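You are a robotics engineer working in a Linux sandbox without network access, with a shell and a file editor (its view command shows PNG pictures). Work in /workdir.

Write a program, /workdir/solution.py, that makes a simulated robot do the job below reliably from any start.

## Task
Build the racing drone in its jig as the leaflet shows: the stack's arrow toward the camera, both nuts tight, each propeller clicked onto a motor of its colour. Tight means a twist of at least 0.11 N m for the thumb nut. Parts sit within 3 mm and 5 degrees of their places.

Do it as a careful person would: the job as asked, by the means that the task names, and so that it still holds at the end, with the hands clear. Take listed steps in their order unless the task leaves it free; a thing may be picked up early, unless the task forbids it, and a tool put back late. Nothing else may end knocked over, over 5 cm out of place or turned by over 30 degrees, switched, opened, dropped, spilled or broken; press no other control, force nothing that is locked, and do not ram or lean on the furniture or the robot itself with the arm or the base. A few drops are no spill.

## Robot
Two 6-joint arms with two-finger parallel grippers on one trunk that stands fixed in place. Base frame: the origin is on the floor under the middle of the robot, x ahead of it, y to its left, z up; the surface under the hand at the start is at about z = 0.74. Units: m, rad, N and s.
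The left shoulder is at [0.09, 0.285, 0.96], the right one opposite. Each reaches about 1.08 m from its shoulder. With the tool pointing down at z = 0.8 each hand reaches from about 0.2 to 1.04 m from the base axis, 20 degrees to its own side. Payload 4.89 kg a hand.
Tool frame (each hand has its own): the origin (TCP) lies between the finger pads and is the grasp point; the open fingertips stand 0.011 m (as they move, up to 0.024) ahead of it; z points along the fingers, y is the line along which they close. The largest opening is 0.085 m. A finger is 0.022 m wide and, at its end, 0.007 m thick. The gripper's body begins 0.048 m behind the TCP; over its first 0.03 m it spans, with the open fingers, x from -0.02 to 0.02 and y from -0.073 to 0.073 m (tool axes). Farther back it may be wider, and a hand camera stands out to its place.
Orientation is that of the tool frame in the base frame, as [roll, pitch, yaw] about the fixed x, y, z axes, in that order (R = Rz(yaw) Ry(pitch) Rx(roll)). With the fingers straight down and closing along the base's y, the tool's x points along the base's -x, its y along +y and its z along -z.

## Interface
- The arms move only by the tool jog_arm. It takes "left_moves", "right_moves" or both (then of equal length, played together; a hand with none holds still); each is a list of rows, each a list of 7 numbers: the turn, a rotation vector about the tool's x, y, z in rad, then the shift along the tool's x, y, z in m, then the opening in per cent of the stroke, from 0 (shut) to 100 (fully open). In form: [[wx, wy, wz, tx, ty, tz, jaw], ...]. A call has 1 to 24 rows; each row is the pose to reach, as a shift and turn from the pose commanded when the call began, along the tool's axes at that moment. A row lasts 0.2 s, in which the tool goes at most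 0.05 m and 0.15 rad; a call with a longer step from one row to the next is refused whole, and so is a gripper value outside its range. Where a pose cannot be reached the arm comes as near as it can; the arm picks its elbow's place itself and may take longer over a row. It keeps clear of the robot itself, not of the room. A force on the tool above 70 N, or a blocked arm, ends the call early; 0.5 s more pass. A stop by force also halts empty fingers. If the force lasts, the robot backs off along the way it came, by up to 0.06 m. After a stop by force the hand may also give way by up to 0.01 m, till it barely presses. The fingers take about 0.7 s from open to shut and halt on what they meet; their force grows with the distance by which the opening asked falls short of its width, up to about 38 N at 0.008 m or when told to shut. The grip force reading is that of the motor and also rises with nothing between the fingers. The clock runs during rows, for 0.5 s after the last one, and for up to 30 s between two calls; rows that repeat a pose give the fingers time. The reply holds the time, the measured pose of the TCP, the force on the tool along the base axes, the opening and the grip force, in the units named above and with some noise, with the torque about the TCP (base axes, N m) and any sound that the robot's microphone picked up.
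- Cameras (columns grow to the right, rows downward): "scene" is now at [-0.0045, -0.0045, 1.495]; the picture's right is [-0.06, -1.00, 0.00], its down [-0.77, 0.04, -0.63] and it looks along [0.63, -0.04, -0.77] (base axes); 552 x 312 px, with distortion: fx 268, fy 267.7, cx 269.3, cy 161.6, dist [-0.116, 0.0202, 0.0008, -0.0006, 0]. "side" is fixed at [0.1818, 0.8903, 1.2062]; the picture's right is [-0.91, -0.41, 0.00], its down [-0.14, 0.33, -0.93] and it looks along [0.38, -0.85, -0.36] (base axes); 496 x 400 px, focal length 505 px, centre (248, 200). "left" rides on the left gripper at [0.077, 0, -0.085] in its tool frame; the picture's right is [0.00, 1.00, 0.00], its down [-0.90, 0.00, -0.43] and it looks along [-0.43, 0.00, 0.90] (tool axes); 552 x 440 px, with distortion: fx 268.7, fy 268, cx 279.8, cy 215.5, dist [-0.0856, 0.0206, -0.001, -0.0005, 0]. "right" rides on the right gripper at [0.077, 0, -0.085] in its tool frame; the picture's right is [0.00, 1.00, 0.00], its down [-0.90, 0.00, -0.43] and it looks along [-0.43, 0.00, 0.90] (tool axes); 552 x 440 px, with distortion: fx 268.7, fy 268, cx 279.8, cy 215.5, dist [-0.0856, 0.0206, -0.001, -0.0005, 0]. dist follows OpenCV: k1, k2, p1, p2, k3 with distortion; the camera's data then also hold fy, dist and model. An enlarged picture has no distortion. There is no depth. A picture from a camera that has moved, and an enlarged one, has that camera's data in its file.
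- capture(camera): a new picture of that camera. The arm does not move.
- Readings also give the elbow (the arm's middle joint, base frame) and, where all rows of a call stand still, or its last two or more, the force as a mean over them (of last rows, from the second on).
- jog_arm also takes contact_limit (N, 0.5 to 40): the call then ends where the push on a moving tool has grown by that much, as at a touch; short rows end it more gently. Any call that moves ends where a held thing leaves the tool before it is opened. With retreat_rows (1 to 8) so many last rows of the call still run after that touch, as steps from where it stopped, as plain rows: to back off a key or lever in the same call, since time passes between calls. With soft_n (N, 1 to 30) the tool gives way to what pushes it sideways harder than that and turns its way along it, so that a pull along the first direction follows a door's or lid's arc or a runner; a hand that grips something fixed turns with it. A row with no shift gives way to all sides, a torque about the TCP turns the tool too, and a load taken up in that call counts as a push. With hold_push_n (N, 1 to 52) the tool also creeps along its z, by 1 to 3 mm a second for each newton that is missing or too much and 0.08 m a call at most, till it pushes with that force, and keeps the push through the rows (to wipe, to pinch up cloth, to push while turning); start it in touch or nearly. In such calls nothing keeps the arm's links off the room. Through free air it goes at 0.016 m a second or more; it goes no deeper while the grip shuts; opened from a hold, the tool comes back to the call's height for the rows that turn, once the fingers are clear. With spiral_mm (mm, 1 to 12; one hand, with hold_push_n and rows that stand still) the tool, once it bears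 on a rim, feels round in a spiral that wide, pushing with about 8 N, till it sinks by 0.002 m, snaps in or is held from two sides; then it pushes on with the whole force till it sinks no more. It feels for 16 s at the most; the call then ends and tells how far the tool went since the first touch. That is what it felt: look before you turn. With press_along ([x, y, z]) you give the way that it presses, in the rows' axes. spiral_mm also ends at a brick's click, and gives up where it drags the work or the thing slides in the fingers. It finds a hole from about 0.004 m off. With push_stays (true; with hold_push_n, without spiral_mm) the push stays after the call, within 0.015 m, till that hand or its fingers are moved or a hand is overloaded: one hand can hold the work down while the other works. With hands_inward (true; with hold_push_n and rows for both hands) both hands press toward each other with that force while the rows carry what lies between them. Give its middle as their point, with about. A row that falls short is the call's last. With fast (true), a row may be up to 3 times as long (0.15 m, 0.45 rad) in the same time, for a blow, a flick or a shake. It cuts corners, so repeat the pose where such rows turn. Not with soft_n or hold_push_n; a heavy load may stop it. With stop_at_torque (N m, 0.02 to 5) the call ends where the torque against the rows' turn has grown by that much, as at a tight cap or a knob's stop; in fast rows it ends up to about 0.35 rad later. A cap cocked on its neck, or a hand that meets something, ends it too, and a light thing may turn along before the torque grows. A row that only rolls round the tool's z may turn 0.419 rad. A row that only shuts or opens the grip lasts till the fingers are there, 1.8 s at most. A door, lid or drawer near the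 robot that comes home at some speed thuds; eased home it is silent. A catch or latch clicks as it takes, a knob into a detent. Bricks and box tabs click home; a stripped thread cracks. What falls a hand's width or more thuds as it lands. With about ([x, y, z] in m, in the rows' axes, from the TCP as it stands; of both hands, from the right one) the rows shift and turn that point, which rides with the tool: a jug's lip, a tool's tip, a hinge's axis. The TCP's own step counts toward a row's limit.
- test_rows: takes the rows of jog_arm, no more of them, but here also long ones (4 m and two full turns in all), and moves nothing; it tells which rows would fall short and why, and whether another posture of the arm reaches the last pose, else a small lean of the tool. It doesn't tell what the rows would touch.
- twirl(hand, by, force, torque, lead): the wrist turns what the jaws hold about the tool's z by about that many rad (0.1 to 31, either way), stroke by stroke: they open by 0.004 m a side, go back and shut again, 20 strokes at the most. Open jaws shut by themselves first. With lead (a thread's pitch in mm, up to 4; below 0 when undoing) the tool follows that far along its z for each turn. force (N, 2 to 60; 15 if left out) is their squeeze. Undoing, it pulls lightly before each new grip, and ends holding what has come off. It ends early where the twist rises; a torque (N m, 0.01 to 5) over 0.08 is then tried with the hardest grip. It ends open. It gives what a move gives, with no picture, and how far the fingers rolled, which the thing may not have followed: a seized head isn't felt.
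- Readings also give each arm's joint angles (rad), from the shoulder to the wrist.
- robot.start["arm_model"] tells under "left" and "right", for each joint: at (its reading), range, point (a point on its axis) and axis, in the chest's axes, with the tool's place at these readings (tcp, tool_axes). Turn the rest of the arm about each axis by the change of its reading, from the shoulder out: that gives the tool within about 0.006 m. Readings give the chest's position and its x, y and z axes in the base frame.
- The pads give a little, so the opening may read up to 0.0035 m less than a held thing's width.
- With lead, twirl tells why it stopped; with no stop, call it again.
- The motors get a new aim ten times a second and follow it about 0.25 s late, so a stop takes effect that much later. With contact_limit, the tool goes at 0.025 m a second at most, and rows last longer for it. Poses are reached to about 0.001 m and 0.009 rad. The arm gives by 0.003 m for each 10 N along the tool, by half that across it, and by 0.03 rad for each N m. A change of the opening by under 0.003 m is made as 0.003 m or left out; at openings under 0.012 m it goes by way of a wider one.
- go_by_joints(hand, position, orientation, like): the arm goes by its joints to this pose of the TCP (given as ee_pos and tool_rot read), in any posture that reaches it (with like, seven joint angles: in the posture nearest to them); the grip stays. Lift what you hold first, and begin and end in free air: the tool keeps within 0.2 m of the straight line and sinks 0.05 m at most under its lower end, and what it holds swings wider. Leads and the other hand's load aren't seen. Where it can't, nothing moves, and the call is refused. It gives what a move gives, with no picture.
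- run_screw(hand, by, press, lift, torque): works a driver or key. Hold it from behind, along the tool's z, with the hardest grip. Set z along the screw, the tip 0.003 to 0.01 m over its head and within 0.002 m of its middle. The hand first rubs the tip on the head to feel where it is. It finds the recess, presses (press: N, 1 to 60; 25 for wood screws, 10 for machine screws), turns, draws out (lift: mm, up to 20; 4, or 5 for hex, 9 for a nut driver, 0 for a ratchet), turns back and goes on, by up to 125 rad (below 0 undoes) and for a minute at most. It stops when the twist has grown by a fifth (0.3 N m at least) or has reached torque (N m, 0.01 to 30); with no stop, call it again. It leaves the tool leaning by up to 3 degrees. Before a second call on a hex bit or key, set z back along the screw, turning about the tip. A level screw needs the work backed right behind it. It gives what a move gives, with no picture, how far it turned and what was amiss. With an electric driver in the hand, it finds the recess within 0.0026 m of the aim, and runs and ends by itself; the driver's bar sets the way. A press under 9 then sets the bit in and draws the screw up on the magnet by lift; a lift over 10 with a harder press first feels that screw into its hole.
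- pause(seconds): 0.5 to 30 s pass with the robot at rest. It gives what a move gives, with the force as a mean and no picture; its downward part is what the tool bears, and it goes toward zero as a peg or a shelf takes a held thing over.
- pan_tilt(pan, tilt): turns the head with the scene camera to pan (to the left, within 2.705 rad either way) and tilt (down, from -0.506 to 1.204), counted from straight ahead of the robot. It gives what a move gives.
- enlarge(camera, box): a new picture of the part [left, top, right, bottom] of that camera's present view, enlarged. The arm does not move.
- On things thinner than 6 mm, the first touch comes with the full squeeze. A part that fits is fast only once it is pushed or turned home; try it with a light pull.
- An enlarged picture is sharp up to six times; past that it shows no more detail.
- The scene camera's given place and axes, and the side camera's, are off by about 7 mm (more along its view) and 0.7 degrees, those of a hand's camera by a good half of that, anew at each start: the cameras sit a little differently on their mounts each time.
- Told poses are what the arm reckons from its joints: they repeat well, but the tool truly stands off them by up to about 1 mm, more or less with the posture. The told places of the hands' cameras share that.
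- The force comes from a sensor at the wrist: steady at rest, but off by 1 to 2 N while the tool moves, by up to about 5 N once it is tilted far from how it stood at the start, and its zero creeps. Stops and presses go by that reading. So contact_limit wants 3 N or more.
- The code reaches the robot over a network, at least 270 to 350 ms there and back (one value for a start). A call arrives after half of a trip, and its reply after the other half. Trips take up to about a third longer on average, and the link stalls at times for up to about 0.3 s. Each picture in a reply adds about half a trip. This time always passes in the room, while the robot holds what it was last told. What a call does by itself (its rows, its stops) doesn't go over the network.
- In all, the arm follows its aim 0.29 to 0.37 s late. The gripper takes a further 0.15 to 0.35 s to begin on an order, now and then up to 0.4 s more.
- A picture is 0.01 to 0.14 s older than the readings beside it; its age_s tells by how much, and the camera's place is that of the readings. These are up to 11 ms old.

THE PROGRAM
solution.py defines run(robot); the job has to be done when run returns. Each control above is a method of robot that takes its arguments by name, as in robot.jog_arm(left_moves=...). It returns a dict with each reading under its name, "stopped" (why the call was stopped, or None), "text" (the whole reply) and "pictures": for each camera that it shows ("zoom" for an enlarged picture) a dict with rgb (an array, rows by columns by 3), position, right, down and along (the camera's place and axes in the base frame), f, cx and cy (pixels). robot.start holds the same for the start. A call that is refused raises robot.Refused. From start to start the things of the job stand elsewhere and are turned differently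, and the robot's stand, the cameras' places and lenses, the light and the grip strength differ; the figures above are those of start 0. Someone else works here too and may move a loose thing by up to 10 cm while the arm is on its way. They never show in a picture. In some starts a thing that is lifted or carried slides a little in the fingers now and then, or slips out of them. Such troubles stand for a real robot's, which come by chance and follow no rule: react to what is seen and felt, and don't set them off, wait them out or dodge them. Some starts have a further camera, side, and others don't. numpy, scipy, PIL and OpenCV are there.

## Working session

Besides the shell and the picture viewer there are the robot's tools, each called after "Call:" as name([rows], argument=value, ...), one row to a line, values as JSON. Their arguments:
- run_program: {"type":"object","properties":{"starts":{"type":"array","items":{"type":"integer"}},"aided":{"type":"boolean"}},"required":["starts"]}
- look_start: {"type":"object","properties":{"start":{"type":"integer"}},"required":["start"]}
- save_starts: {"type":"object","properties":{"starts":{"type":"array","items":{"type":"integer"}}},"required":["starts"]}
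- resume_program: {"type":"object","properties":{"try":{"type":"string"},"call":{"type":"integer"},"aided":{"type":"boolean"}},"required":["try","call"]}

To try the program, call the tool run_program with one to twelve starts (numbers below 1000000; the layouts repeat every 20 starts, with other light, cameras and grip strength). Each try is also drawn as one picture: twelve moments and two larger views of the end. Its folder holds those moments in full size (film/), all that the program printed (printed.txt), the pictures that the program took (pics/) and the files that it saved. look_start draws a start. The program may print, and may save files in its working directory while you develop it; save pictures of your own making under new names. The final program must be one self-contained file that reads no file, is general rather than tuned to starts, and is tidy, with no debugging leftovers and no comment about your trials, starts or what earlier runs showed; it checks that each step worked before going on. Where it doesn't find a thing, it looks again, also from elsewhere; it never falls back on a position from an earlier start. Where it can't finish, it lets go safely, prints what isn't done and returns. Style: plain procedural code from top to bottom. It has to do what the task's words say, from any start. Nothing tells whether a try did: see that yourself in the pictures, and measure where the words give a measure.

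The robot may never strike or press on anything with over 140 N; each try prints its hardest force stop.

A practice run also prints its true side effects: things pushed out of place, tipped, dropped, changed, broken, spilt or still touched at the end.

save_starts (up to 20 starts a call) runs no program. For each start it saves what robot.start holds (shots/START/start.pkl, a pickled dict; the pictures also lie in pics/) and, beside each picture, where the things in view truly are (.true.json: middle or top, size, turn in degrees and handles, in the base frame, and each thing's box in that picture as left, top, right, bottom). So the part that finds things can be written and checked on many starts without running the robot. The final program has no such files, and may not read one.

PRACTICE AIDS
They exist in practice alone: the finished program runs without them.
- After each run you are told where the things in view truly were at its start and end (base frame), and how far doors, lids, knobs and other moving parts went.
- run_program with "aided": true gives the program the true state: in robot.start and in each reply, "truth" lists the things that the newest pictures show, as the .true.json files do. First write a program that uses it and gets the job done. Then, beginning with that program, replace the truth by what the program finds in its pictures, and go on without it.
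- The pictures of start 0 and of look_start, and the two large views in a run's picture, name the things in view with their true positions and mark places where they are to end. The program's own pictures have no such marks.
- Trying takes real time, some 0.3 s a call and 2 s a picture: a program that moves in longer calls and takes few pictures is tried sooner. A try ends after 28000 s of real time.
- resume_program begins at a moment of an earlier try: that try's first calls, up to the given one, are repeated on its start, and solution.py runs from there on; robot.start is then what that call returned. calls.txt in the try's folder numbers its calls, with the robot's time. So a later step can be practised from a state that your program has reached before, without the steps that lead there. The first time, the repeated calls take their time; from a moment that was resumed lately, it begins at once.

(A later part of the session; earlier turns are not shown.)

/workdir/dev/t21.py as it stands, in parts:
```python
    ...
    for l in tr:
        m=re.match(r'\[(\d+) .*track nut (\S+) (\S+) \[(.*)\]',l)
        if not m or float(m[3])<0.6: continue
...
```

```bash
cd /workdir/dev; cat job.py
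```

```text
from pick import *
# ---------------------------------------------------------------- setting it on its seat

NUT_TORQUE = 0.16
NUT_PITCH = 0.8
NUT_WIDTH = 17.6 * MM


def measure_anchors(world, anchors, views, blockers):
    """Measure the parts that a seat belongs to, each from where the one before it turned out to be."""
    moved = np.eye(4)
    for anchor in anchors:
        first = anchor is anchors[0]
        swings = (0, -0.015, 0.015, -0.03, 0.03) if anchor["sort"] == "arm" else (0,)
        slack = (2e-3, 2e-3, 0.01, 2 * MM, 2 * MM, 0.05 * MM) if first else (1e-3, 1e-3, 3e-3, 0.5 * MM, 0.5 * MM, 0.05 * MM)
        T, share = measure(anchor["model"], turned(moved @ anchor["T"], swings), views, (3 if first else 0.8) * MM,
                           slack, obstacles(world, anchor)[2:] + blockers)
        print("anchor", anchor["kind"], round(share, 2), (untwist(inv(anchor["T"]) @ T) * 1000).round(1))  # dev
        if share < 0.3 and first:
            return False
        T = T if share >= 0.3 else moved @ anchor["T"]
        T = flat(*T[:2, 3], anchor["T"][2, 3], yaw_of(T))
        moved, anchor["T"] = T @ inv(anchor["T"]), T
    return True


def sight_seat(world, hand, anchors, offset):
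    """Bring the held part beside its seat and measure both. Returns the seat, or None if that fails."""
    part = hand["held"]
    offset = min(alike(part, offset),
                 key=lambda T: seat_cost(world, hand, part, anchors[-1]["T"] @ T @ inv(hand["in hand"]), hand["opening"]))
    for x, y in np.multiply(part["sight"], [(1, 1), (1, -1), (1.3, 1.3), (1.3, -1.3)]) * MM:
        seat = anchors[-1]["T"] @ offset
        tool = seat @ inv(hand["in hand"])
        goal = shift(*holes_of(part, seat).mean(0) - tool[:3, 3]) @ tool @ shift(-x, -y)
        goal = at_height(goal, cruising_height(world, hand))
        if abs(wrist_angle(hand, goal)) > WRIST_RANGE + 0.05 or leaflet_room(world, apply(goal, moving_points(hand))) < 0.01:
            continue
        travel(world, hand, goal)
        if not hand["held"] or not measure_in_hand(world, hand):
            return None
        pins = np.vstack([holes_of(part, seat @ shift(z=z * MM)) for z in (0, part["entry"])])
        view = look(world, hand, pins, 30 * MM)
        if measure_anchors(world, anchors, [view], [(part["model"]["solids"], view["tool"] @ hand["in hand"])]):
            return anchors[-1]["T"] @ offset
    return None


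def line_up(world, hand, seat):
    """Hold the part just above its pins, with its holes over them; returns whether that worked."""
    part = hand["held"]
    wanted = seat @ shift(z=(part["entry"] + 3) * MM)
    if travel(world, hand, shift(z=5 * MM) @ wanted @ inv(hand["in hand"])):
        return False
    go(hand, wanted @ inv(hand["in hand"]), step=2 * MM, contact_limit=4)
    if not hand["held"] or not measure_in_hand(world, hand):
        return False
    for allowed in np.arange(0.35, 1.2, 0.15) * MM:
        now = hand["pose"] @ hand["in hand"]
        askew = wrap(yaw_of(now) - yaw_of(wanted))
        if part["sort"] == "nut":
            wanted, askew = wanted @ turn(z=askew), 0
        miss = np.linalg.norm((holes_of(part, now) - holes_of(part, wanted))[:, :2], axis=1).max()
        print("miss", ((holes_of(part, now) - holes_of(part, wanted)) * 1000).round(2).tolist(), "tilt", round(tilt_of(now), 3))  # dev
        if miss < allowed and max(tilt_of(now), abs(askew)) < 0.015:
            break
        change = untwist(inv(hand["pose"]) @ wanted @ inv(hand["in hand"]))
        go(hand, hand["aim"] @ twist(change * (0.7 if miss < MM and tilt_of(now) < 0.02 else 1)), step=4 * MM)
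    return hand["held"] is not None


def wiggle(hand, radius, unloaded):
    """Circle the held part a little under a light push, then give way to what pushes it sideways."""
    centre = hand["aim"]
    circle = [shift(radius * np.cos(a), radius * np.sin(a)) @ centre for a in np.arange(9) * np.pi / 4]
    jog(hand, circle + [centre], hold_push_n=3, press_along=[*map(float, -centre[2, :3])])
    push = hand["force"] - unloaded
    print("wiggled", hand["pose"][:3, 3], push.round(1))  # dev
    go(hand, shift(*push[:2] * 0.15 * MM, 1.6 * MM) @ hand["aim"])


def lower(hand, seat):
    """Feel the held part down its pins; returns whether it got down. A nut that meets no thread is upside down."""
    part, unloaded = hand["held"], hand["force"]
    height = holes_of(part, hand["pose"] @ hand["in hand"])[:, 2].mean() - seat[2, 3]
    floor, lowest = hand["pose"][2, 3] - height, hand["aim"][2, 3] - height - 0.8 * MM
    for radius in (0, 0.8 * MM, 1.4 * MM, 2 * MM):
        if radius:
            wiggle(hand, radius, unloaded)
        go(hand, at_height(hand["aim"], lowest), step=1.2 * MM, contact_limit=4)
        print("lowered to", round((hand["pose"][2, 3] - floor) * 1000, 1), (hand["force"] - unloaded).round(1), "open", hand["opening"])  # dev
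        if not hand["held"] or hand["pose"][2, 3] - floor < (part["rest"] + 0.8) * MM:
            break
    part["upside down"] = hand["held"] is part and part["sort"] == "nut" and hand["pose"][2, 3] - floor < 4 * MM
    return hand["held"] is part and hand["pose"][2, 3] - floor < (part["rest"] + 2.5) * MM


def set_down(world, hand, anchors, offset):
    """Put the held part on its seat and keep hold of it. If that fails, the hand ends empty."""
    part = hand["held"]
    for _ in range(3):
        seat = sight_seat(world, hand, anchors, offset)
        if seat is None or not line_up(world, hand, seat):
            break
        clear = hand["aim"][2, 3] + 3 * MM
        if lower(hand, seat):
            return True
        if not hand["held"] or not lift(hand, clear - hand["aim"][2, 3]):
            let_go(world, hand)
            return False
    if hand["held"]:
        put_aside(world, hand)
    else:
        let_go(world, hand)
    return False


def tighten(hand, level):
    """Run the nut between the fingers down its stud to this level. One that spins on and on is upside down."""
    nut = hand["held"]
    jog(hand, [hand["aim"]] * 2, hold_push_n=8, spiral_mm=3)
    if not hand["held"]:
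        return
    give_up_hold(hand, hand["pose"])
    for _ in range(5):
        reply = hand["robot"].twirl(hand=hand["name"], by=31, force=15, torque=NUT_TORQUE, lead=NUT_PITCH)
        take_readings(hand, reply)
        hand["aim"] = hand["pose"]
        set_opening(hand, hand["opening"])
        print("twirl", hand["pose"][:3, 3], hand["opening"], hand["force"])  # dev
        if reply["stopped"]:
            nut["fastened"] = "torque asked" in reply["stopped"]
            return
        go(hand, at_height(hand["aim"], level + 5 * MM + fingertip(NUT_WIDTH)), step=2 * MM, contact_limit=4)
    nut["upside down"] = True


def press(world, hand, part, forces):
    """Press on the part with the shut fingertips, with one force after the other until something clicks.

    Returns whether they met it where it was thought to be.
    """
    crown = apply(part["T"], np.multiply(part["crown"], MM))
    top = tool_pose(*crown + (0, 0, fingertip(0)), yaw_of(hand["aim"] @ DOWN))
    grip(hand, 0)
    met = not travel(world, hand, shift(z=5 * MM) @ top) and go(hand, shift(z=-7 * MM) @ top, step=1.5 * MM, contact_limit=4)
    for force in forces if met else ():
        jog(hand, [hand["aim"]] * 7, hold_push_n=force)
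        print("pressed", force, round((hand["pose"][2, 3] - top[2, 3]) * 1000, 1), hand["force"], hand["clicked"])  # dev
        if hand["clicked"]:
            break
    rise(world, hand)
    return bool(met)


def inspect(world, hand, part, anchors, offset):
    """Look from two sides how the part sits on its seat."""
    views = look_twice(world, hand, middle_of(part), yaw_of(hand["aim"] @ DOWN), outline(part, part["T"]))
    measure_anchors(world, anchors, views, [])
    seat = min(alike(part, anchors[-1]["T"] @ offset), key=lambda T: abs(wrap(yaw_of(T) - yaw_of(part["T"]))))
    starts = [seat @ flat(0, 0, z * MM, yaw) for z in (0, 3, 6) for yaw in (0, -0.025, 0.025)]
    T, share = measure(part["model"], starts, views, 2 * MM, (0.03, 0.03, 0.03, 3 * MM, 3 * MM, 3 * MM), obstacles(world, part)[2:])
    print("seated?", part["kind"], round(share, 2), ((holes_of(part, T) - holes_of(part, seat)) * 1000).round(1).tolist(), untwist(inv(seat) @ T)[:3].round(3))  # dev
    part["sure"] = share > 0.35 and gap_on_pins({**part, "T": T}, seat) < np.inf
    if part["sure"]:
        part["T"] = T
        part["upside down"] = lacks_marks(part, views)


def make_fast(world, hand, part, anchors, offset):
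    """Fasten or let go of the part that is on its pins, and see how it sits. A propeller only clicks the right way up."""
    if part["sort"] == "nut" and hand["held"] and not part["upside down"]:
        tighten(hand, (anchors[-1]["T"] @ offset)[2, 3])
    let_go(world, hand)
    if part["sort"] == "propeller":
        met = press(world, hand, part, (20, 30, 40, 50))
        part["fastened"], part["upside down"] = hand["clicked"], met and not hand["clicked"]
    if part["sort"] == "propeller" or part["upside down"]:
        part.update(T=flat(*(anchors[-1]["T"] @ offset)[:3, 3], yaw_of(part["T"])), sure=part["fastened"] or part["upside down"])
        return
    inspect(world, hand, part, anchors, offset)
    stands_high = part["sure"] and gap_on_pins(part, anchors[-1]["T"] @ offset) > 1.6 * MM
    if stands_high and part["sort"] != "nut" and not part["upside down"]:
        press(world, hand, part, (6,))
        inspect(world, hand, part, anchors, offset)


def clear_seat(world, part, seat):
    """Put aside the loose parts that lie where this one is to go."""
    way = np.vstack([outline(part, shift(z=z * MM) @ seat) for z in (0, 10, 20)])
    for other in lying_parts(world):
        margin = (12 if other["sort"] == "mid plate" else 2) * MM
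        if other is not part and not other["placed"] and clearance(way, [(other["model"]["solids"], other["T"])]) < margin:
            put_aside(world, pick(world, other, other["T"]))


def fit(world, kind, anchors, offset):
    """One step of the leaflet: a part of this kind goes to this offset from the last of the anchors."""
    seat = anchors[-1]["T"] @ offset
    loose = [part for part in world["parts"] if part["kind"] == kind and not part["placed"]]
    costs = [min([plan["cost"] for plan in plan_grasps(world, part, seat)] + [40]) if part["sure"] else 50 for part in loose]
    part = loose[np.argmin(costs)]
    clear_seat(world, part, seat)
    for _ in range(12):
        if not part["sure"]:
            seek(world, part)
        if part["upside down"] and turn_over(world, part):
            continue
        seat = anchors[-1]["T"] @ offset
        gap = gap_on_pins(part, seat)
        if gap < 2.5 * MM and not part["upside down"] and (part["fastened"] or part["sort"] not in ("nut", "propeller")):
            part.update(T=flat(*part["T"][:2, 3], seat[2, 3], yaw_of(part["T"])), placed=True)
            print("done:", kind)
            return part
        if gap < np.inf and part["sort"] == "nut":
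            plan = plan_grasps(world, part, seat)[0]
            hand = use(world, plan["hand"])
            take(world, hand, part, plan)
        else:
            hand = pick(world, part, seat)
            hand["clicked"] = False
            if not set_down(world, hand, anchors, offset):
                continue
        make_fast(world, hand, part, anchors, offset)
    raise Unfinished(f"the {kind} does not stay on its seat")


def build(world):
    """The leaflet's steps in their order."""
    bottom = world["parts"][0]
    arms = [fit(world, colour + " arm", [bottom], flat(0, 0, 2.9 * MM, np.radians(yaw)))
            for colour, yaw in (("blue", -135), ("red", -45), ("blue", 45), ("red", 135))]
    mid = fit(world, "mid plate", [bottom], shift(z=8.9 * MM))
    fit(world, "stack", [mid], shift(z=2.8 * MM))
    fit(world, "camera", [mid], shift(-59.6 * MM, 0, 2.8 * MM))
    top = fit(world, "top plate", [mid, bottom], shift(z=37.8 * MM))
    for x in (-40, 40):
        fit(world, "nut", [top, bottom], shift(x * MM, 0, 40.2 * MM))
    motors = sorted(arms, key=lambda arm: -arm["T"][1, 0] - 0.3 * arm["T"][0, 0])
    for turn_number, arm in enumerate(motors):
        try:
            fit(world, arm["kind"].replace("arm", "propeller"), [arm], shift(128 * MM, 0, 25.1 * MM))
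        except OutOfReach:
            if turn_number >= len(arms):
                raise
            motors.append(arm)


def run(robot):
    world = {"hands": {name: new_hand(robot, name) for name in ("left", "right")}, "parts": [], "stands": [], "bumps": 0}
    try:
        find_bench(world, robot)
        survey(world)
        build(world)
    except (Unfinished, robot.Refused) as reason:
        undone = [part["kind"] for part in world["parts"] if not part["placed"]] or ["all parts"]
        print(f"Not finished: {reason}. Still to fit: {', '.join(undone)}.")
    if "leaflet" in world:
        for hand in world["hands"].values():
            if hand["held"]:
                put_aside(world, hand)
            let_go(world, hand)
            park(world, hand)
```

```bash
cd /workdir/runs; grep -h "track nut" 03[23]_*/trace.txt 016_*/trace.txt 013_*/trace.txt 2>/dev/null | sed 's/.*track nut //' | awk '{print $1,$2}' | sort | uniq -c | awk '$2<0.86' | head -60; echo; grep "locate nut" */trace.txt | cut -c1-170 | tail -70
```

```text
      1 0.6 0.89
      1 0.61 0.93
      1 0.69 0.9
      1 0.72 0.86
      1 0.72 0.92
      1 0.73 0.94
      1 0.75 0.91
      1 0.76 0.91
      1 0.77 0.9
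      1 0.77 0.93
      1 0.78 0.91
      1 0.83 0.92
      1 0.84 0.94
      1 0.84 0.95
      1 0.85 0.91
      1 0.85 0.99

017_start46/trace.txt:[416 1105s] locate nut [0.98, 0.98, 0.98, 0.98] [ 0.0028  0.035  -0.5249  0.4487 -0.4562  0.7401]
017_start49/trace.txt:[360 998s] locate nut [0.96, 0.96, 0.98, 0.98] [-0.2342 -0.0468  2.6027  0.4583 -0.505   0.7408]
017_start49/trace.txt:[372 1021s] locate nut [0.96, 0.96, 0.97, 0.97] [ 0.2271 -0.1374 -2.0977  0.4641 -0.5848  0.7404]
017_start49/trace.txt:[419 1131s] locate nut [0.97, 0.97, 0.97, 0.97] [0.0479 0.0199 2.1987 0.4542 0.333  0.74  ]
017_start57/trace.txt:[360 799s] locate nut [0.93, 0.96, 0.96, 0.96] [-0.002  -0.0083 -0.8462  0.4176  0.0673  0.7622]
017_start57/trace.txt:[391 1014s] locate nut [0.95, 0.96, 0.96, 0.96] [-0.0567 -0.0163  2.1987  0.4536  0.4339  0.7403]
017_start57/trace.txt:[420 1073s] locate nut [0.0] True
017_start57/trace.txt:[424 1078s] locate nut [0.0] True
017_start57/trace.txt:[428 1084s] locate nut [0.29, 0.3, 0.33, 0.34] [-0.219  -0.1361  0.3103  0.4574 -0.0001  0.7534]
017_start57/trace.txt:[453 1134s] locate nut [0.0] True
017_start57/trace.txt:[457 1140s] locate nut [0.38, 0.38, 0.4, 0.4] [0.2044 0.0915 0.7301 0.4856 0.0279 0.7535]
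018_start46/trace.txt:[352 950s] locate nut [0.95, 0.95, 0.95, 0.95] [-0.1642 -0.1855  1.245   0.4503  0.3848  0.7421]
018_start46/trace.txt:[397 1056s] locate nut [0.98, 0.98, 0.98, 0.98] [ 0.002   0.0359  0.4219  0.4472 -0.4552  0.7398]
018_start52/trace.txt:[387 1073s] locate nut [0.99, 0.99, 0.99, 0.99] [-0.0844 -0.2027  0.5962  0.4602 -0.5032  0.7402]
018_start52/trace.txt:[433 1176s] locate nut [0.95, 0.95, 0.95, 0.95] [-0.0015  0.0384  0.1041  0.4612  0.3371  0.7387]
019_start63/trace.txt:[328 711s] locate nut [0.97, 0.97, 0.97, 0.97] [-0.0179  0.022  -0.2191  0.5605 -0.1443  0.7534]
019_start64/trace.txt:[278 622s] locate nut [0.91, 0.91, 0.91, 0.92] [ 0.2916 -0.104  -2.1826  0.5276 -0.1122  0.7524]
019_start64/trace.txt:[326 732s] locate nut [0.97, 0.97, 0.98, 0.98] [0.0108 0.0541 2.4084 0.4429 0.384  0.7392]
019_start65/trace.txt:[301 627s] locate nut [0.7, 0.7, 0.74, 0.74] [ 0.9062  1.2451  1.2943  0.4679 -0.1442  0.7529]
019_start65/trace.txt:[314 686s] locate nut [0.81, 0.82, 0.82, 0.83] [ 1.6078  0.0189  0.2619  0.4673 -0.1376  0.7598]
019_start65/trace.txt:[330 727s] locate nut [0.8, 0.81, 0.9, 0.91] [ 0.9946  1.4105  1.2232  0.467  -0.2679  0.7479]
019_start65/trace.txt:[346 761s] locate nut [0.81, 0.81, 0.81, 0.81] [ 1.5353  0.2789  0.0331  0.4536 -0.2549  0.7482]
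019_start65/trace.txt:[358 793s] locate nut [0.8, 0.8, 0.84, 0.86] [ 0.1045  2.1608  2.1823  0.4508 -0.2619  0.7484]
019_start65/trace.txt:[374 834s] locate nut [0.93, 0.93, 0.94, 0.94] [ 1.1271  1.231   1.0386  0.4383 -0.2663  0.7482]
019_start65/trace.txt:[391 875s] locate nut [0.98, 0.98, 0.98, 0.99] [-0.0476 -0.0239 -2.6201  0.3576 -0.3074  0.74  ]
019_start66/trace.txt:[374 767s] locate nut [0.82, 0.82, 0.83, 0.83] [ 0.2148 -0.1428 -1.2616  0.5191 -0.0239  0.7955]
019_start67/trace.txt:[608 2276s] locate nut [0.97, 0.97, 0.97, 0.97] [-0.011   0.0011 -2.398   0.3858 -0.0686  0.7515]
019_start72/trace.txt:[339 842s] locate nut [0.74, 0.74, 0.74, 0.74] [-0.0505  0.0326 -2.513   0.3497  0.1597  0.7381]
019_start72/trace.txt:[367 946s] locate nut [0.75, 0.75, 0.75, 0.76] [0.032  0.0029 0.6421 0.4143 0.1202 0.7383]
019_start73/trace.txt:[360 692s] locate nut [0.99, 0.99, 0.99, 0.99] [-0.017   0.0092 -0.9412  0.3662 -0.3359  0.7398]
019_start73/trace.txt:[375 718s] locate nut [0.58, 0.58, 0.59, 0.59] [ 0.0019  0.0851 -1.0501  0.3176 -0.3094  0.7391]
019_start73/trace.txt:[381 756s] locate nut [0.0] True
019_start73/trace.txt:[385 762s] locate nut [0.0] True
019_start73/trace.txt:[389 765s] locate nut [0.43, 0.43, 0.48, 0.52] [ 0.2368 -0.0051 -1.5649  0.4258 -0.122   0.7529]
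019_start73/trace.txt:[395 800s] locate nut [0.98, 0.98, 0.98, 0.98] [-0.0458 -0.0144 -2.9288  0.3182 -0.3098  0.7395]
019_start75/trace.txt:[346 722s] locate nut [0.79, 0.79, 0.81, 0.84] [ 0.101  -2.1146 -2.2309  0.5188  0.0463  0.7606]
019_start75/trace.txt:[357 754s] locate nut [0.76, 0.77, 0.77, 0.78] [ 1.6916 -1.3465 -1.0326  0.5243  0.052   0.756 ]
019_start75/trace.txt:[367 796s] locate nut [0.71, 0.73, 0.79, 0.85] [1.178  1.0965 1.4441 0.5177 0.0521 0.7535]
019_start75/trace.txt:[378 828s] locate nut [0.7, 0.72, 0.72, 0.74] [1.0521 1.3337 1.1834 0.5165 0.0516 0.755 ]
019_start75/trace.txt:[390 881s] locate nut [0.71, 0.72, 0.72, 0.76] [0.6481 1.4313 0.8593 0.5173 0.0515 0.7539]
019_start75/trace.txt:[401 932s] locate nut [0.75, 0.75, 0.75, 0.77] [1.5988 0.0577 0.091  0.5187 0.058  0.7609]
019_start75/trace.txt:[411 978s] locate nut [0.77, 0.77, 0.77, 0.77] [ 1.569   0.3053 -0.1536  0.5185  0.0582  0.7609]
019_start75/trace.txt:[424 1030s] locate nut [0.69, 0.76, 0.79, 0.79] [ 1.6222 -0.0723  0.1992  0.5147  0.0591  0.7606]
019_start75/trace.txt:[434 1056s] locate nut [0.67, 0.69, 0.72, 0.79] [ 1.6254 -0.0594  0.1931  0.5145  0.0591  0.7609]
019_start75/trace.txt:[446 1090s] locate nut [0.79, 0.79, 0.8, 0.8] [ 0.274  -0.4454  0.4858  0.526   0.0557  0.7394]
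019_start75/trace.txt:[456 1138s] locate nut [0.75, 0.76, 0.76, 0.76] [0.5025 0.2579 1.5835 0.5166 0.0526 0.745 ]
019_start75/trace.txt:[466 1182s] locate nut [0.7, 0.7, 0.7, 0.7] [0.5823 0.6035 1.5791 0.5174 0.0496 0.7464]
025_start75/trace.txt:[7 720s] locate nut [0.72, 0.72, 0.72, 0.72] [-0.4989  0.2092  2.2545  0.5229  0.0495  0.7507]
025_start75/trace.txt:[18 770s] locate nut [0.71, 0.71, 0.72, 0.73] [-0.4605  0.3865 -1.0047  0.5177  0.0514  0.7501]
025_start75/trace.txt:[29 819s] locate nut [0.74, 0.74, 0.76, 0.77] [ 0.2593 -0.0843  2.3948  0.5178  0.0543  0.7399]
025_start75/trace.txt:[39 861s] locate nut [0.71, 0.74, 0.75, 0.76] [0.363  0.4645 1.641  0.5179 0.0514 0.749 ]
025_start75/trace.txt:[49 904s] locate nut [0.71, 0.71, 0.72, 0.72] [0.5435 0.6116 1.6815 0.5178 0.051  0.7502]
025_start75/trace.txt:[60 956s] locate nut [0.86, 0.86, 0.87, 0.87] [ 0.0069 -0.3007 -1.0403  0.5213  0.0596  0.7533]
025_start75/trace.txt:[76 994s] locate nut [0.9, 0.91, 0.91, 0.91] [ 0.1303 -0.1808 -1.8669  0.5306  0.1959  0.741 ]
025_start75/trace.txt:[123 1100s] locate nut [0.98, 0.98, 0.98, 0.98] [ 0.0369  0.0007  2.8225  0.4503 -0.4042  0.7392]
032_start81/trace.txt:[317 790s] locate nut [0.87, 0.87, 0.88, 0.88] [0.0465 0.0046 2.6145 0.3351 0.2733 0.74  ]
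032_start84/trace.txt:[283 785s] locate nut [0.71, 0.71, 0.72, 0.72] [ 0.0194  0.0288 -1.6682  0.3356 -0.0261  0.7392]
032_start85/trace.txt:[264 692s] locate nut [0.76, 0.76, 0.76, 0.76] [0.0433 0.0146 2.0937 0.471  0.0583 0.7396]
032_start89/trace.txt:[230 500s] locate nut [0.75, 0.75, 0.75, 0.75] [-0.0154  0.0178 -1.7912  0.3847  0.1404  0.7385]
033_start100/trace.txt:[243 528s] locate nut [0.71, 0.71, 0.71, 0.71] [-0.0028 -0.0022  2.0838  0.4996  0.1739  0.7391]
033_start101/trace.txt:[310 801s] locate nut [0.76, 0.76, 0.76, 0.76] [0.0243 0.0256 2.0035 0.2934 0.3032 0.74  ]
033_start101/trace.txt:[338 861s] locate nut [0.0] True
033_start101/trace.txt:[342 867s] locate nut [0.76, 0.76, 0.76, 0.76] [0.009  0.0455 1.4659 0.3345 0.272  0.7389]
033_start92/trace.txt:[255 592s] locate nut [0.69, 0.69, 0.69, 0.69] [ 0.0123 -0.0187  1.3669  0.349   0.1596  0.7389]
033_start92/trace.txt:[261 629s] locate nut [0.78, 0.78, 0.78, 0.78] [0.0293 0.0319 1.6705 0.3484 0.1596 0.7388]
033_start93/trace.txt:[318 775s] locate nut [1.0, 1.0, 1.0, 1.0] [ 0.07   -0.0121  1.5776  0.3647 -0.3338  0.7401]
033_start94/trace.txt:[327 793s] locate nut [0.98, 0.98, 0.98, 0.99] [ 0.0178  0.0078  1.7693  0.3805 -0.4455  0.7387]
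033_start95/trace.txt:[271 715s] locate nut [0.74, 0.74, 0.74, 0.74] [-0.0758 -0.0448 -3.033   0.5251  0.1997  0.7391]
033_start98/trace.txt:[238 484s] locate nut [0.95, 0.95, 0.96, 0.96] [-0.0306  0.0497 -0.1054  0.6296  0.1087  0.7404]
033_start98/trace.txt:[271 702s] locate nut [0.76, 0.76, 0.76, 0.76] [-0.0216  0.0258 -0.9398  0.3552 -0.0207  0.7384]
```

```bash
cd /workdir/dev; cat setup.py; ls /workdir/runs/032_start80 /workdir/runs/033_start92; ls /workdir/runs/*/log.pkl | wc -l
```

```text
from motion import *
from scipy.optimize import least_squares
# ---------------------------------------------------------------- getting to know the bench

TABLE_HEIGHT = 0.74
JIG_YAWS = np.radians(np.arange(-42, 43, 6))
CAMERA_RISES = np.array([0, -7, 7, -14, 14]) * MM


def around(point, reach):
    return point[0] - reach, point[0] + reach, point[1] - reach, point[1] + reach


def find_bench(world, robot):
    """The rough places of the jig and the leaflet, from the head's camera."""
    picture = robot.start["pictures"]["scene"]
    for pan in (0, 0.35, -0.35, None):
        view = make_view(picture)
        jigs = find(JIG, view, TABLE_HEIGHT + JIG_THICKNESS, (0.25, 0.9, -0.45, 0.45), JIG_YAWS, 6 * MM)
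        scores = [score for score, _ in jigs] + [0, 0]
        if scores[0] > max(0.6, scores[1] + 0.12):
            world["jig"] = at_height(jigs[0][1], TABLE_HEIGHT + JIG_THICKNESS)
            starts = turned(jigs[0][1] @ shift(0.2, 0, -JIG_THICKNESS), np.radians(np.arange(-9, 10, 1.5)))
            T, share = max((refine(LEAFLET, T, [view], (1e-3, 1e-3, 0.1, 0.01, 0.01, 0.002))
                            for T in search(LEAFLET, starts, [view], 0.15, 5 * MM, keep=5)), key=lambda fit: fit[1])
            if share > 0.45:
                world["leaflet"] = at_height(T, TABLE_HEIGHT)
                return
        if pan is not None:
            robot.pan_tilt(pan=pan, tilt=0.85)
            picture = robot.capture(camera="scene")["pictures"]["scene"]
    raise Unfinished("the jig and its leaflet were not found")


def measure_jig(view, rough):
    """The jig's pose as a camera of unknown true place shows it, and the share of its edges that were found."""
    best = rough, 0.0
    for rise in CAMERA_RISES:
        for _, T in find(JIG, view, rough[2, 3] + rise, around(rough[:3, 3], 0.06), JIG_YAWS, 4 * MM)[:1]:
            best = max(best, refine(JIG, T, [view], (0.03, 0.03, 0.03, 0.01, 0.01, 0.01), (5, 3, 2, 1.4, 1, 0.8)),
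                       key=lambda fit: fit[1])
    return best


def calibrate(world, hand):
    """Look at the jig from several sides to learn how the hand's camera really sits. Returns the views."""
    rough, views, poses = world["jig"], [], []
    set_opening(hand, 0)
    for yaw, lean in ((1.3, 0), (-2.5, 0), (-0.5, 0.4), (0.4, 0), (-1.5, 0)):
        goal = (shift(*world["jig"][:3, 3]) @ turn(x=-hand["side"] * lean)
                @ tool_pose(0, 0, 0.125, hand["side"] * yaw) @ shift(x=-0.015))
        travel(world, hand, goal)
        view = look(world, hand)
        T, share = measure_jig(view, rough)
        print("jig", hand["name"], round(share, 2), untwist(T).round(4))  # dev
        if share > 0.55:
            views.append(view)
            poses.append(T)
            world["jig"] = flat(*T[:2, 3], rough[2, 3], yaw_of(T))
        if len(views) == 3:
            break
    else:
        raise Unfinished("the jig could not be measured")
    corners = np.array([(0.1 * sx, 0.1 * sy, 0) for sx, sy in CORNERS])

    def misfit(v):
        pixels = [project({**view, "T": view["told"] @ twist(v[:6])}, apply(flat(*v[6:8], rough[2, 3], v[8]), corners))
                  - project(view, apply(T, corners)) for view, T in zip(views, poses)]
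        return np.r_[np.ravel(pixels) / 0.3, v[:3] / 0.01, v[3:6] / 0.004]

    fit = least_squares(misfit, np.r_[np.zeros(6), world["jig"][:2, 3], yaw_of(world["jig"])], x_scale=MM)
    hand["fix"], world["jig"] = twist(fit.x[:6]), flat(*fit.x[6:8], rough[2, 3], fit.x[8])
    print("fix", (fit.x * 1000).round(2), "rms", fit.fun[:-6].std().round(2))  # dev
    for view in views:
        view["T"] = view["told"] @ hand["fix"]
    return views


def sweep(world, hand, places):
    """Wide views from above these places, given in the jig's frame for the left hand and mirrored for the right."""
    views = []
    set_opening(hand, 0)
    for x, y in places:
        goal = tool_pose(*apply(world["jig"], (x, hand["side"] * y, 0.23)), 0)
        while crowding(hand, goal) > 0.02:
            goal = shift(x=0.01) @ goal
        travel(world, hand, goal)
        views.append(look(world, hand))
    return views


COUNTS = {"red arm": 2, "blue arm": 2, "mid plate": 1, "stack": 1, "camera": 1, "top plate": 1, "nut": 2,
          "red propeller": 2, "blue propeller": 2}
SWEEP = [(0.13, 0.27), (-0.1, 0.27), (-0.1, 0.05), (0.1, 0.05), (0.15, 0.42), (-0.05, 0.42)]
WORK_AREA = [(-0.3, -0.56, 0), (0.33, 0.56, 0)]
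STAND_HEIGHTS = {"mid plate": 9 * MM, "top plate": 12 * MM, "red propeller": 16 * MM, "blue propeller": 16 * MM}


def seen_area(world, view, level):
    """The part of the bench that a wide view shows at this level."""
    width, height = view["rgb"].shape[1::-1]
    seen = on_plane(view, [(0, 0), (width, 0), (0, 0.7 * height), (width, 0.7 * height)], level)
    low, high = np.clip([seen.min(0), seen.max(0)], *(world["jig"][:3, 3] + np.array(WORK_AREA)))
    return low[0], high[0], low[1], high[1]


def distinct(part, poses, apart):
    """The poses without those that have their core near that of an earlier one."""
    kept = []
    for T in poses:
        if all(np.linalg.norm(core_of(part, T) - core_of(part, other)) > apart for other in kept):
            kept.append(T)
    return kept


def survey(world):
    """Measure both hands' cameras, then list all the loose parts."""
    views = []
    for name in ("right", "left"):
        hand = use(world, name)
        views += calibrate(world, hand) + sweep(world, hand, SWEEP[:2])
    world["leaflet"], _ = measure(LEAFLET, turned(world["leaflet"], np.radians((0, -1, 1, -2, 2))), views, 0.024,
                                  (1e-3, 1e-3, 0.03, 0.015, 0.015, 1e-3))
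    world["parts"].append({"kind": "bottom plate", "sort": "base", "model": BOTTOM, "T": world["jig"], "placed": True})
    for kind, count in COUNTS.items():
        level = table_level(world) + STAND_HEIGHTS.get(kind, 0)
        found = [item for view in views for item in find(MODELS[kind], view, level, seen_area(world, view, level))]
        poses = [at_height(T, level) for score, T in sorted(found, key=lambda item: -item[0]) if score > 0.55]
        poses = distinct(new_part(kind, None), poses, 0.016)[:count]
        print("seen", kind, [T[:2, 3].round(3).tolist() for T in poses], sorted(round(float(s), 2) for s, _ in found)[-5:])  # dev
        world["parts"] += [new_part(kind, T) for T in poses + [None] * (count - len(poses))]
        if kind in STAND_HEIGHTS:
            world["stands"] += [apply(T, MODELS[kind]["edges"][::3, :3]) for T in poses]
        if kind == "top plate":
            world["stands"] += [apply(T @ shift(y=-np.sign(T[0, 1]) * y), MODELS[kind]["edges"][::3, :3])
                                for T in poses for y in (0.045, 0.085)]
/workdir/runs/032_start80:
calls.txt
film.png
log.pkl
printed.txt
solution.py
trace.txt

/workdir/runs/033_start92:
calls.txt
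film.png
log.pkl
printed.txt
solution.py
trace.txt
81
```

```bash
cd /workdir/dev; cat pick.py
```

```text
from seek import *
# ---------------------------------------------------------------- picking a part up

DETOUR = 6
HANDOVER_HEIGHT = 1.18
SMALL = ("nut", "camera", "stack", "propeller")


def nearby(world, part, T):
    """The obstacles that the hand may meet while it handles the part at this pose."""
    things = obstacles(world, part)
    return things[:2] + [thing for thing in things[2:] if np.linalg.norm(thing[1][:2, 3] - T[:2, 3]) < 0.25]


def reach_cost(world, hand, part, tool):
    """How awkward this tool pose is for the hand, the more so where a like grip on the part has failed."""
    if abs(wrist_angle(hand, tool)) > WRIST_RANGE:
        return np.inf
    across = max(0, 0.05 - hand["side"] * (tool[1, 3] - world["jig"][1, 3]))
    failures = sum(np.linalg.norm(T[:2, 3] - tool[:2, 3]) < 0.012 and abs(T[:3, 1] @ tool[:3, 1]) > 0.92 for T in part["misses"])
    return 0.1 * abs(wrist_angle(hand, tool)) + 15 * across + 60 * crowding(hand, tool) + 2 * failures ** 2


def seat_cost(world, hand, part, tool, width):
    """How awkward it is to let go of the part at this tool pose."""
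    if abs(wrist_angle(hand, tool)) > WRIST_RANGE:
        return np.inf
    room = clearance(apply(tool, hand_points(width + 5 * MM)), nearby(world, part, tool))
    return 0.3 * abs(wrist_angle(hand, tool)) + 8 * ramp(room, 2 * MM, -2 * MM) + 60 * crowding(hand, tool)


def sunk_in(tool, width, floors):
    """By how much the fingers have to be drawn back to clear these floors."""
    return np.clip(0.5 * MM - clearance(apply(tool, hand_points(width)), floors), 0, 5 * MM) / abs(tool[2, 2])


def finger_room(tool, width, things):
    """What it costs to put the fingers round something this wide and shut them, and the best gap to leave at each side."""
    room, gap = max((min(clearance(apply(tool, hand_points(width + 2 * gap)), things), gap), gap)
                    for gap in (5 * MM, 3.5 * MM, 2 * MM))
    room = min(room, clearance(apply(tool, hand_points(width)), things) + MM)
    return 6 * ramp(room, 3 * MM, 0) + 6 * ramp(room, MM, -MM) + 10 * ramp(room, 0, -8 * MM), gap


def by_cost(plans):
    return sorted((plan for plan in plans if plan["cost"] < np.inf), key=lambda plan: plan["cost"])


def plan_grasps(world, part, seat, ways=None):
    """Ways to take the part from its upper side, best first.

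    Those that don't suit the seat get a lie: they are detours by way of a free place on the table.
    """
    things, plans = nearby(world, part, part["T"]) + [floor_at(table_level(world) - 3 * MM)], []
    for x, yaw, lean, tip, width, liking in ways or part["grips"]:
        width, lean = width * MM, np.radians(lean)
        grasp = flat(x * MM, 0, tip * MM, np.radians(yaw)) @ turn(y=lean) @ DOWN @ shift(z=-fingertip(width))
        tool = part["T"] @ grasp
        sunk = sunk_in(tool, width, things + [floor_at(table_level(world))]) if tip < 0 else 0
        cramp, gap = finger_room(tool @ shift(z=-sunk - 2.5 * MM * (sunk > 0)), width, things)
        cramp += 3 * (sunk > 1.5 * MM) + 10 * (sunk > max(1.5, 1.3 - tip) * MM)
        for name, hand in world["hands"].items():
            seating = liking + min(seat_cost(world, hand, part, T @ grasp, width)
                                   for T in alike(part, seat)[::part["copies"] // 4 or 1])
            plans.append({"cost": cramp + reach_cost(world, hand, part, tool) + 0.1 * liking, "seating": seating,
                          "hand": name, "grasp": grasp, "width": width, "gap": gap, "cramp": cramp, "tip": tip,
                          "leeway": max(1, 3 - tip)})
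    best = {name: min(plan["seating"] for plan in plans if plan["hand"] == name) for name in world["hands"]}
    for plan in plans:
        plan["cost"] += min(plan["seating"], best[plan["hand"]] + DETOUR) - min(best.values())
        if plan["seating"] > best[plan["hand"]] + DETOUR:
            plan["lie"] = np.eye(4)
    return by_cost(plans)


def workable(tool, sideways):
    """Whether the hand, with its camera, can work at the table while it leans like this, at most so far toward a finger."""
    return tool[2, 2] < -0.55 and abs(tool[2, 1]) < sideways and -0.65 < tool[2, 0] < 0.83


def leaning_grasps(part):
    """The part's pinches that can be made where it lies: the tool's pose in its frame, width, depth and the best lie to end in."""
    for place, angles, width, depth in part["pinches"]:
        for side in turned(shift(*np.multiply(place, MM)) @ turn(*np.radians(angles)), (0, np.pi)):
            for lean in np.radians(np.arange(0, 360, 7.5)):
                grasp = side @ turn(y=lean) @ shift(z=depth * MM - fingertip(width * MM))
                lies = [lie for lie in lies_of(part) if workable(lie @ grasp, 0.66)]
                if lies and workable(part["T"] @ grasp, 0.3):
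                    if clearance(hand_points((width + 6) * MM), [(part["model"]["solids"], inv(grasp))]) > 0:
                        yield grasp, width * MM, depth, min(lies, key=tilt_of)


def plan_pinches(world, part):
    """Ways to take the part with a leaning hand so that it can be set down elsewhere, as near to upright as may be.

    Where the fingers are cramped, they may take it with the edges of their pads.
    """
    things, plans = nearby(world, part, part["T"]), []
    floors = [floor_at(max(table_level(world), lowest_of(part, part["T"]) - 3 * MM)), (JIG["solids"][:1], world["jig"])]
    for middle, width, depth, lie in leaning_grasps(part):
        for aside in (0, 7, -7):
            sunk = sunk_in(part["T"] @ middle @ shift(x=aside * MM), width, floors)
            grasp = middle @ shift(aside * MM, 0, -sunk)
            tool = part["T"] @ grasp
            cramp, gap = finger_room(tool, width, things)
            cost = (DETOUR + 0.8 * cramp + 0.4 * sunk / MM + 0.1 * abs(aside) + 5 * tilt_of(lie)
                    + 2 + tool[2, 2] + (lie @ grasp)[2, 2])
            for name, hand in world["hands"].items():
                plans.append({"cost": cost + reach_cost(world, hand, part, tool), "hand": name, "grasp": grasp,
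                              "width": width, "gap": gap, "cramp": cramp, "tip": 2, "leeway": depth, "lie": lie})
            if cramp < 2 and not aside:
                break
    return plans


def ways_to_take(world, part, seat):
    """All plans in the order of their liking."""
    plans = plan_grasps(world, part, seat) if tilt_of(part["T"]) < (0.5 if part["lies"] else 1.1) else []
    yield from (plan for plan in plans if plan["cost"] < DETOUR)
    yield from by_cost([plan for plan in plans if plan["cost"] >= DETOUR] + plan_pinches(world, part))


def choose_grasp(world, part, seat):
    """The best way to take the part that an arm can reach, or None."""
    for _, plan in zip(range(80), ways_to_take(world, part, seat)):
        if reaches(use(world, plan["hand"]), part["T"] @ plan["grasp"]):
            return plan
    return None


def take(world, hand, part, plan):
    """Lower the open fingers round the part and shut them; returns whether they hold it.

    A propeller's blade rolls flat between the pads, and is then too thin to show in the opening.
    """
    tool, opening = part["T"] @ plan["grasp"], plan["width"] + 2 * plan["gap"]
    top = max(outline(part, part["T"])[:, 2].max() + 4 * MM, table_level(world) + LOOSE_HEIGHT)
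    over = tool @ shift(z=(top - apply(tool, hand_points(opening))[:, 2].min()) / tool[2, 2])
    set_opening(hand, opening)
    print("take", part["kind"], plan["hand"], "cost", round(plan["cost"], 1), "gap", plan["gap"], untwist(plan["grasp"] @ DOWN).round(3), tool[:3, 3])  # dev
    if travel(world, hand, over):
        return False
    touched = go(hand, shift(*0.7 * (over[:3, 3] - hand["pose"][:3, 3])) @ tool, step=4 * MM, contact_limit=4)
    print("touched", round((inv(hand["pose"]) @ tool)[2, 3] * 1000, 1), hand["force"]) if touched else 0  # dev
    if touched and (inv(hand["pose"]) @ tool)[2, 3] > plan["leeway"] * MM:
        return False
    if touched and plan["tip"] < 0:
        set_opening(hand, 0)
        jog(hand, [hand["aim"]] * 2, hold_push_n=2)
    else:
        if touched:
            go(hand, hand["aim"] @ shift(z=fingertip(opening) - fingertip(plan["width"]) - 0.5 * MM))
        grip(hand, 0)
    hand["by blade"] = plan["width"] == BLADE_WIDTH * MM
    widths = [plan["width"]] + [way[4] * MM for way in part["grips"]] + [1.5 * MM] * hand["by blade"]
    if all(abs(hand["opening"] + 1.5 * MM - width) > 4 * MM for width in widths):
        print("missed", hand["opening"])  # dev
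        return False
    hand["held"], hand["in hand"] = part, inv(shift(z=hand["pose"][2, 3] - tool[2, 3]) @ tool) @ part["T"]
    return True


def lift(hand, height):
    """Draw the held part straight up; returns whether it came freely."""
    return not go(hand, shift(z=height) @ hand["aim"], step=5 * MM, contact_limit=12) and hand["held"] is not None


def scraping(points, path, things):
    """How many of the points go deeper into the things than they are now, summed over these shifts."""
    least = np.minimum(distances(points, things), MM) - MM
    return (distances((path[:, None] + points).reshape(-1, 3), things).reshape(len(path), -1) < least).sum()


def draw_out(world, hand):
    """Lift the held part, first drawing it level from under what lies over it; returns whether it came freely."""
    body = apply(hand["pose"], np.vstack([moving_points(hand), apply(hand["in hand"], hand["held"]["model"]["edges"][:, :3])]))
    things = nearby(world, hand["held"], hand["pose"])
    ways = [np.array([x, y, 2]) * MM for radius in (0, 15, 30, 50) for x, y in ring(0, 0, radius, 12 if radius else 1)]
    paths = [np.vstack([np.linspace(ways[0], way, 8), np.linspace(way, way + (0, 0, 0.045), 36)]) for way in ways]
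    if scraping(body, paths[0], things) > 2:
        way = ways[np.argmin([scraping(body, path, things) + np.linalg.norm(way) / 0.01 for way, path in zip(ways, paths)])]
        print("draw out", hand["held"]["kind"], way, scraping(body, paths[0], things))  # dev
        go(hand, shift(*ways[0]) @ hand["aim"], shift(*way) @ hand["aim"], step=4 * MM, contact_limit=5)
    return hand["held"] is not None and lift(hand, 0.018)


def slide_out(world, part):
    """Put a fingertip on a part that lies too cramped for a grip, and slide it toward open space."""
    points, core, things = outline(part, part["T"]), core_of(part, part["T"]), nearby(world, part, part["T"])
    top = points[np.linalg.norm((points - core)[:, :2], axis=1) < 0.025, 2].max() + fingertip(0)
    taken = np.vstack([outline(other, other["T"]) for other in lying_parts(world) if other is not part])
    way = max((np.array([x, y, 0]) for x, y in ring(0, 0, 0.03, 24)),
              key=lambda way: min(cdist([(core + way)[:2]], taken[:, :2]).min(), leaflet_room(world, points + way) - 0.03) / MM
              - scraping(points, np.linspace(0, way, 10), things))
    options = []
    for yaw in YAWS[::5]:
        tool = tool_pose(*(core + 0.15 * way)[:2], top, yaw)
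        room = clearance(np.vstack([apply(tool, hand_points(0)) + share * way for share in (0, 0.5, 1)]), things)
        options += [(reach_cost(world, hand, part, tool) + 20 * ramp(room, 3 * MM, -3 * MM), name, tool)
                    for name, hand in world["hands"].items()]
    _, name, tool = min(options, key=lambda option: option[0])
    print("slide", part["kind"], name, way, round(_, 1), untwist(tool @ DOWN))  # dev
    hand = use(world, name)
    set_opening(hand, 0)
    if not travel(world, hand, shift(z=0.03) @ tool) and go(hand, shift(z=-4 * MM) @ tool, step=3 * MM, contact_limit=3):
        print("met at", hand["pose"][2, 3] - top)  # dev
        if hand["pose"][2, 3] < top + 4 * MM:
            go(hand, shift(*way) @ hand["aim"], step=2 * MM, hold_push_n=4)
            part["T"] = shift(*way) @ part["T"]
    rise(world, hand)
    part["sure"] = False


def let_go(world, hand):
    """Open a little if the fingers are shut, and rise clear."""
    if hand["held"]:
        give_up_hold(hand, hand["pose"])
    if hand["jaw"] == 0:
        grip(hand, hand["opening"] + 6.5 * MM)
    rise(world, hand)


def measure_in_hand(world, hand, fresh=False):
    """Look how the held part sits in the fingers; returns whether it shows there.

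    A part that has just been taken may sit a little off along the pads. Later it may have slid and pivoted.
    """
    part = hand["held"]
    view = look(world, hand, outline(part, hand["pose"] @ hand["in hand"]))
    now, pads = view["tool"] @ hand["in hand"], view["tool"] @ shift(z=fingertip(hand["opening"]) - 3 * MM)
    slid = [pads @ twist((0, pitch, 0, 0, 0, sink)) @ inv(pads) @ now
            for pitch in np.arange(-0.2, 0.21, 0.025) for sink in np.arange(-1, 5.1, 0.75) * MM]
    along, down = (3 * MM, 0.05 * MM) if fresh else (0.05 * MM, 2 * MM)
    fits = [measure(part["model"], [now], [view], 5 * MM * fresh, (0.005, 0.005, 0.01, along, 2 * MM, down)),
            measure(part["model"], [now] + slid, [view], 0, (0.01, 0.02, 0.01, 0.05 * MM, 2 * MM, 2 * MM)),
            measure(part["model"], [now] + slid[::4], [view], 5 * MM, (0.02, 0.05, 0.03, 3 * MM, 2 * MM, MM))]
    T, share = fits[np.argmax([fit[1] - doubt for fit, doubt in zip(fits, (0, 0.08, 0.12))])]
    print("in hand", [round(float(fit[1]), 2) for fit in fits], round(share, 2), (untwist(inv(now) @ T) * 1000).round(1), "open", hand["opening"])  # dev
    if share > 0.35:
        hand["in hand"] = inv(view["tool"]) @ T
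    return share > 0.35


def put_aside(world, hand, lie=np.eye(4)):
    """Set the held part down on a free piece of the table, lying this way. If that is not upright, it is turned."""
    part, tool = hand["held"], lie @ inv(hand["in hand"])
    tool = turn(z=yaw_of(hand["aim"] @ DOWN) - yaw_of(tool @ DOWN)) @ tool
    body = moving_points(hand)
    low = apply(tool, body)[:, 2].min()
    foot = body[apply(tool, body)[:, 2] < low + LOOSE_HEIGHT][::3]
    taken = np.vstack([outline(other, other["T"]) for other in lying_parts(world)] + world["stands"]
                      + [apply(world["jig"], JIG["edges"][:, :3])])
    farthest, turning, options = (0.16, -0.002, []) if tilt_of(lie) < 0.5 else (0.02, 0.01, [])
    for x in np.arange(-0.16, 0.11, 0.02):
        for y in np.arange(0.16, 0.43, 0.02):
            for yaw in np.radians((0, 45, -45, 90, -90)):
                T = flat(*apply(world["jig"], (x, hand["side"] * y, -JIG_THICKNESS - low)), yaw) @ tool
                spread = apply(inv(world["jig"]) @ T, foot)[:, 0]
                within_reach = not crowding(hand, T) and not crowding(hand, shift(*T[:3, 3] - (0.02, 0, 0)))
                if within_reach and abs(wrist_angle(hand, T)) < WRIST_RANGE - 0.3 and -0.2 < spread.min() and spread.max() < farthest:
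                    room = min(cdist(apply(T, foot)[:, :2], taken[::2, :2]).min(), leaflet_room(world, apply(T, body)), 0.035)
                    options.append((room - 0.03 * np.linalg.norm(T[:2, 3] - hand["aim"][:2, 3]) + turning * abs(yaw), T))
    goals = [T for _, T in sorted(options, key=lambda option: -option[0])]
    goal = next((T for T in goals[:60:3] if reaches(hand, T)), goals[0])
    print("aside", part["kind"], untwist(goal @ DOWN).round(3))  # dev
    if not travel(world, hand, shift(z=0.02) @ goal) and hand["held"]:
        go(hand, shift(z=-4 * MM) @ goal, step=1.5 * MM, contact_limit=3)
    let_go(world, hand)


def watch(world, part, plan):
    """Look at the part just before taking it; returns whether it lies about as it was thought to."""
    hand, expected, yaw = use(world, plan["hand"]), middle_of(part), yaw_of(part["T"] @ plan["grasp"] @ DOWN)
    set_opening(hand, plan["width"] + 2 * plan["gap"])
    if part["sort"] != "mid plate" and tilt_of(part["T"]) < 0.5 and go_and_watch(world, hand, expected, yaw):
        if track(world, part, look(world, hand)):
            return True
    part["sure"] = locate(world, part, look_twice(world, hand, expected, yaw), expected)
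    return part["sure"] and np.linalg.norm(middle_of(part) - expected) < 0.02


def pick(world, part, seat):
    """Find the part, take it and lift it. Returns the hand that holds it."""
    slides = 0
    for _ in range(14):
        if not part["sure"]:
            seek(world, part)
        plan = choose_grasp(world, part, seat)
        if plan and not part["fresh"]:
            if not watch(world, part, plan):
                continue
            plan = choose_grasp(world, part, seat)
        part["fresh"] = False
        if part["upside down"] and turn_over(world, part):
            continue
        if not plan:
            part["sure"] = False
            continue
        if plan["cramp"] > 5 and len(part["misses"]) > 2 * slides and gap_on_pins(part, seat) == np.inf and part["sort"] in SMALL:
            slide_out(world, part)
            slides += 1
            continue
        hand, tool = use(world, plan["hand"]), part["T"] @ plan["grasp"]
        if "lie" in plan:
            if take(world, hand, part, plan) and draw_out(world, hand):
                put_aside(world, hand, plan["lie"])
                continue
        else:
            if part["sort"] == "nut":
                spin = turn(z=yaw_of(plan["grasp"] @ DOWN))
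                part["T"], plan["grasp"] = part["T"] @ spin, inv(spin) @ plan["grasp"]
            if take(world, hand, part, plan) and measure_in_hand(world, hand, fresh=True) and draw_out(world, hand):
                return hand
        let_go(world, hand)
        part["sure"] = False
        part["misses"].append(tool)
    raise OutOfReach(f"the {part['kind']} could not be picked up")


def level_pose(x, y, bearing):
    """A tool pose high over the bench, with the fingers pointing level along this bearing and the camera below them."""
    return flat(x, y, HANDOVER_HEIGHT, bearing) @ turn(y=-np.pi / 2) @ DOWN


def hand_over(world, giver):
    """Pass the held part to the other hand, which takes it from beneath.

    Both hands go back to their sides. Returns the other hand.
    """
    part, side = giver["held"], giver["side"]
    taker = world["hands"]["right" if side > 0 else "left"]
    opposite, back = shift(z=2 * fingertip(giver["opening"])) @ turn(y=np.pi), shift(z=-0.06)
    park(world, giver)
    homes, ahead = (giver["aim"], taker["aim"]), level_pose(0.55, -side * 0.25, 0)
    if giver["held"] and not go(giver, level_pose(0.48, side * 0.05, side * 0.87) @ opposite, step=0.025):
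        beside, past = np.multiply(part["passing"][2:], MM)
        meeting = giver["pose"] @ shift(core_of(part, giver["in hand"])[0] + beside, 0, -past) @ opposite
        set_opening(taker, giver["opening"] + 7 * MM)
        if not go(taker, ahead, meeting @ back) and not go(taker, meeting @ shift(z=-8 * MM - past), step=0.01):
            touched = go(taker, meeting @ shift(z=1.5 * MM), step=MM, contact_limit=3)
            print("met", touched, (untwist(inv(meeting) @ taker["pose"]) * 1000).round(1), taker["force"], giver["force"])  # dev
            go(taker, taker["aim"] @ shift(z=-1.5 * MM))
            grip(taker, 0)
            print("shut", (untwist(inv(meeting) @ taker["pose"]) * 1000).round(1), taker["opening"], taker["force"])  # dev
            if abs(taker["opening"] - giver["opening"]) < 3 * MM:
                give_up_hold(giver, giver["pose"])
                grip(giver, giver["opening"] + 7 * MM)
                height = outline(part, np.eye(4))[:, 2].max()
                taker["held"], taker["in hand"] = part, inv(meeting) @ part["T"] @ shift(z=height) @ turn(y=np.pi)
            else:
                grip(taker, giver["opening"] + 7 * MM)
        go(taker, taker["aim"] @ back, step=0.01)
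        go(taker, ahead, homes[1], step=0.025)
    go(giver, homes[0], step=0.025)
    return taker


def turn_over(world, part):
    """Lift an upside-down part and lay it on the table the right way up; returns whether there was a way to try."""
    plans = plan_grasps(world, part, part["T"], grips((0,), (0, 180), *part["passing"][:2]))
    if not plans or plans[0]["cost"] > 3 * DETOUR or tilt_of(part["T"]) > 0.3:
        return False
    hand = use(world, plans[0]["hand"])
    if take(world, hand, part, plans[0]) and lift(hand, 0.022):
        for holder in (hand_over(world, hand), hand):
            if holder["held"]:
                put_aside(world, holder)
    else:
        part["misses"].append(part["T"] @ plans[0]["grasp"])
        let_go(world, hand)
    part["sure"] = part["upside down"] = False
    return True
```

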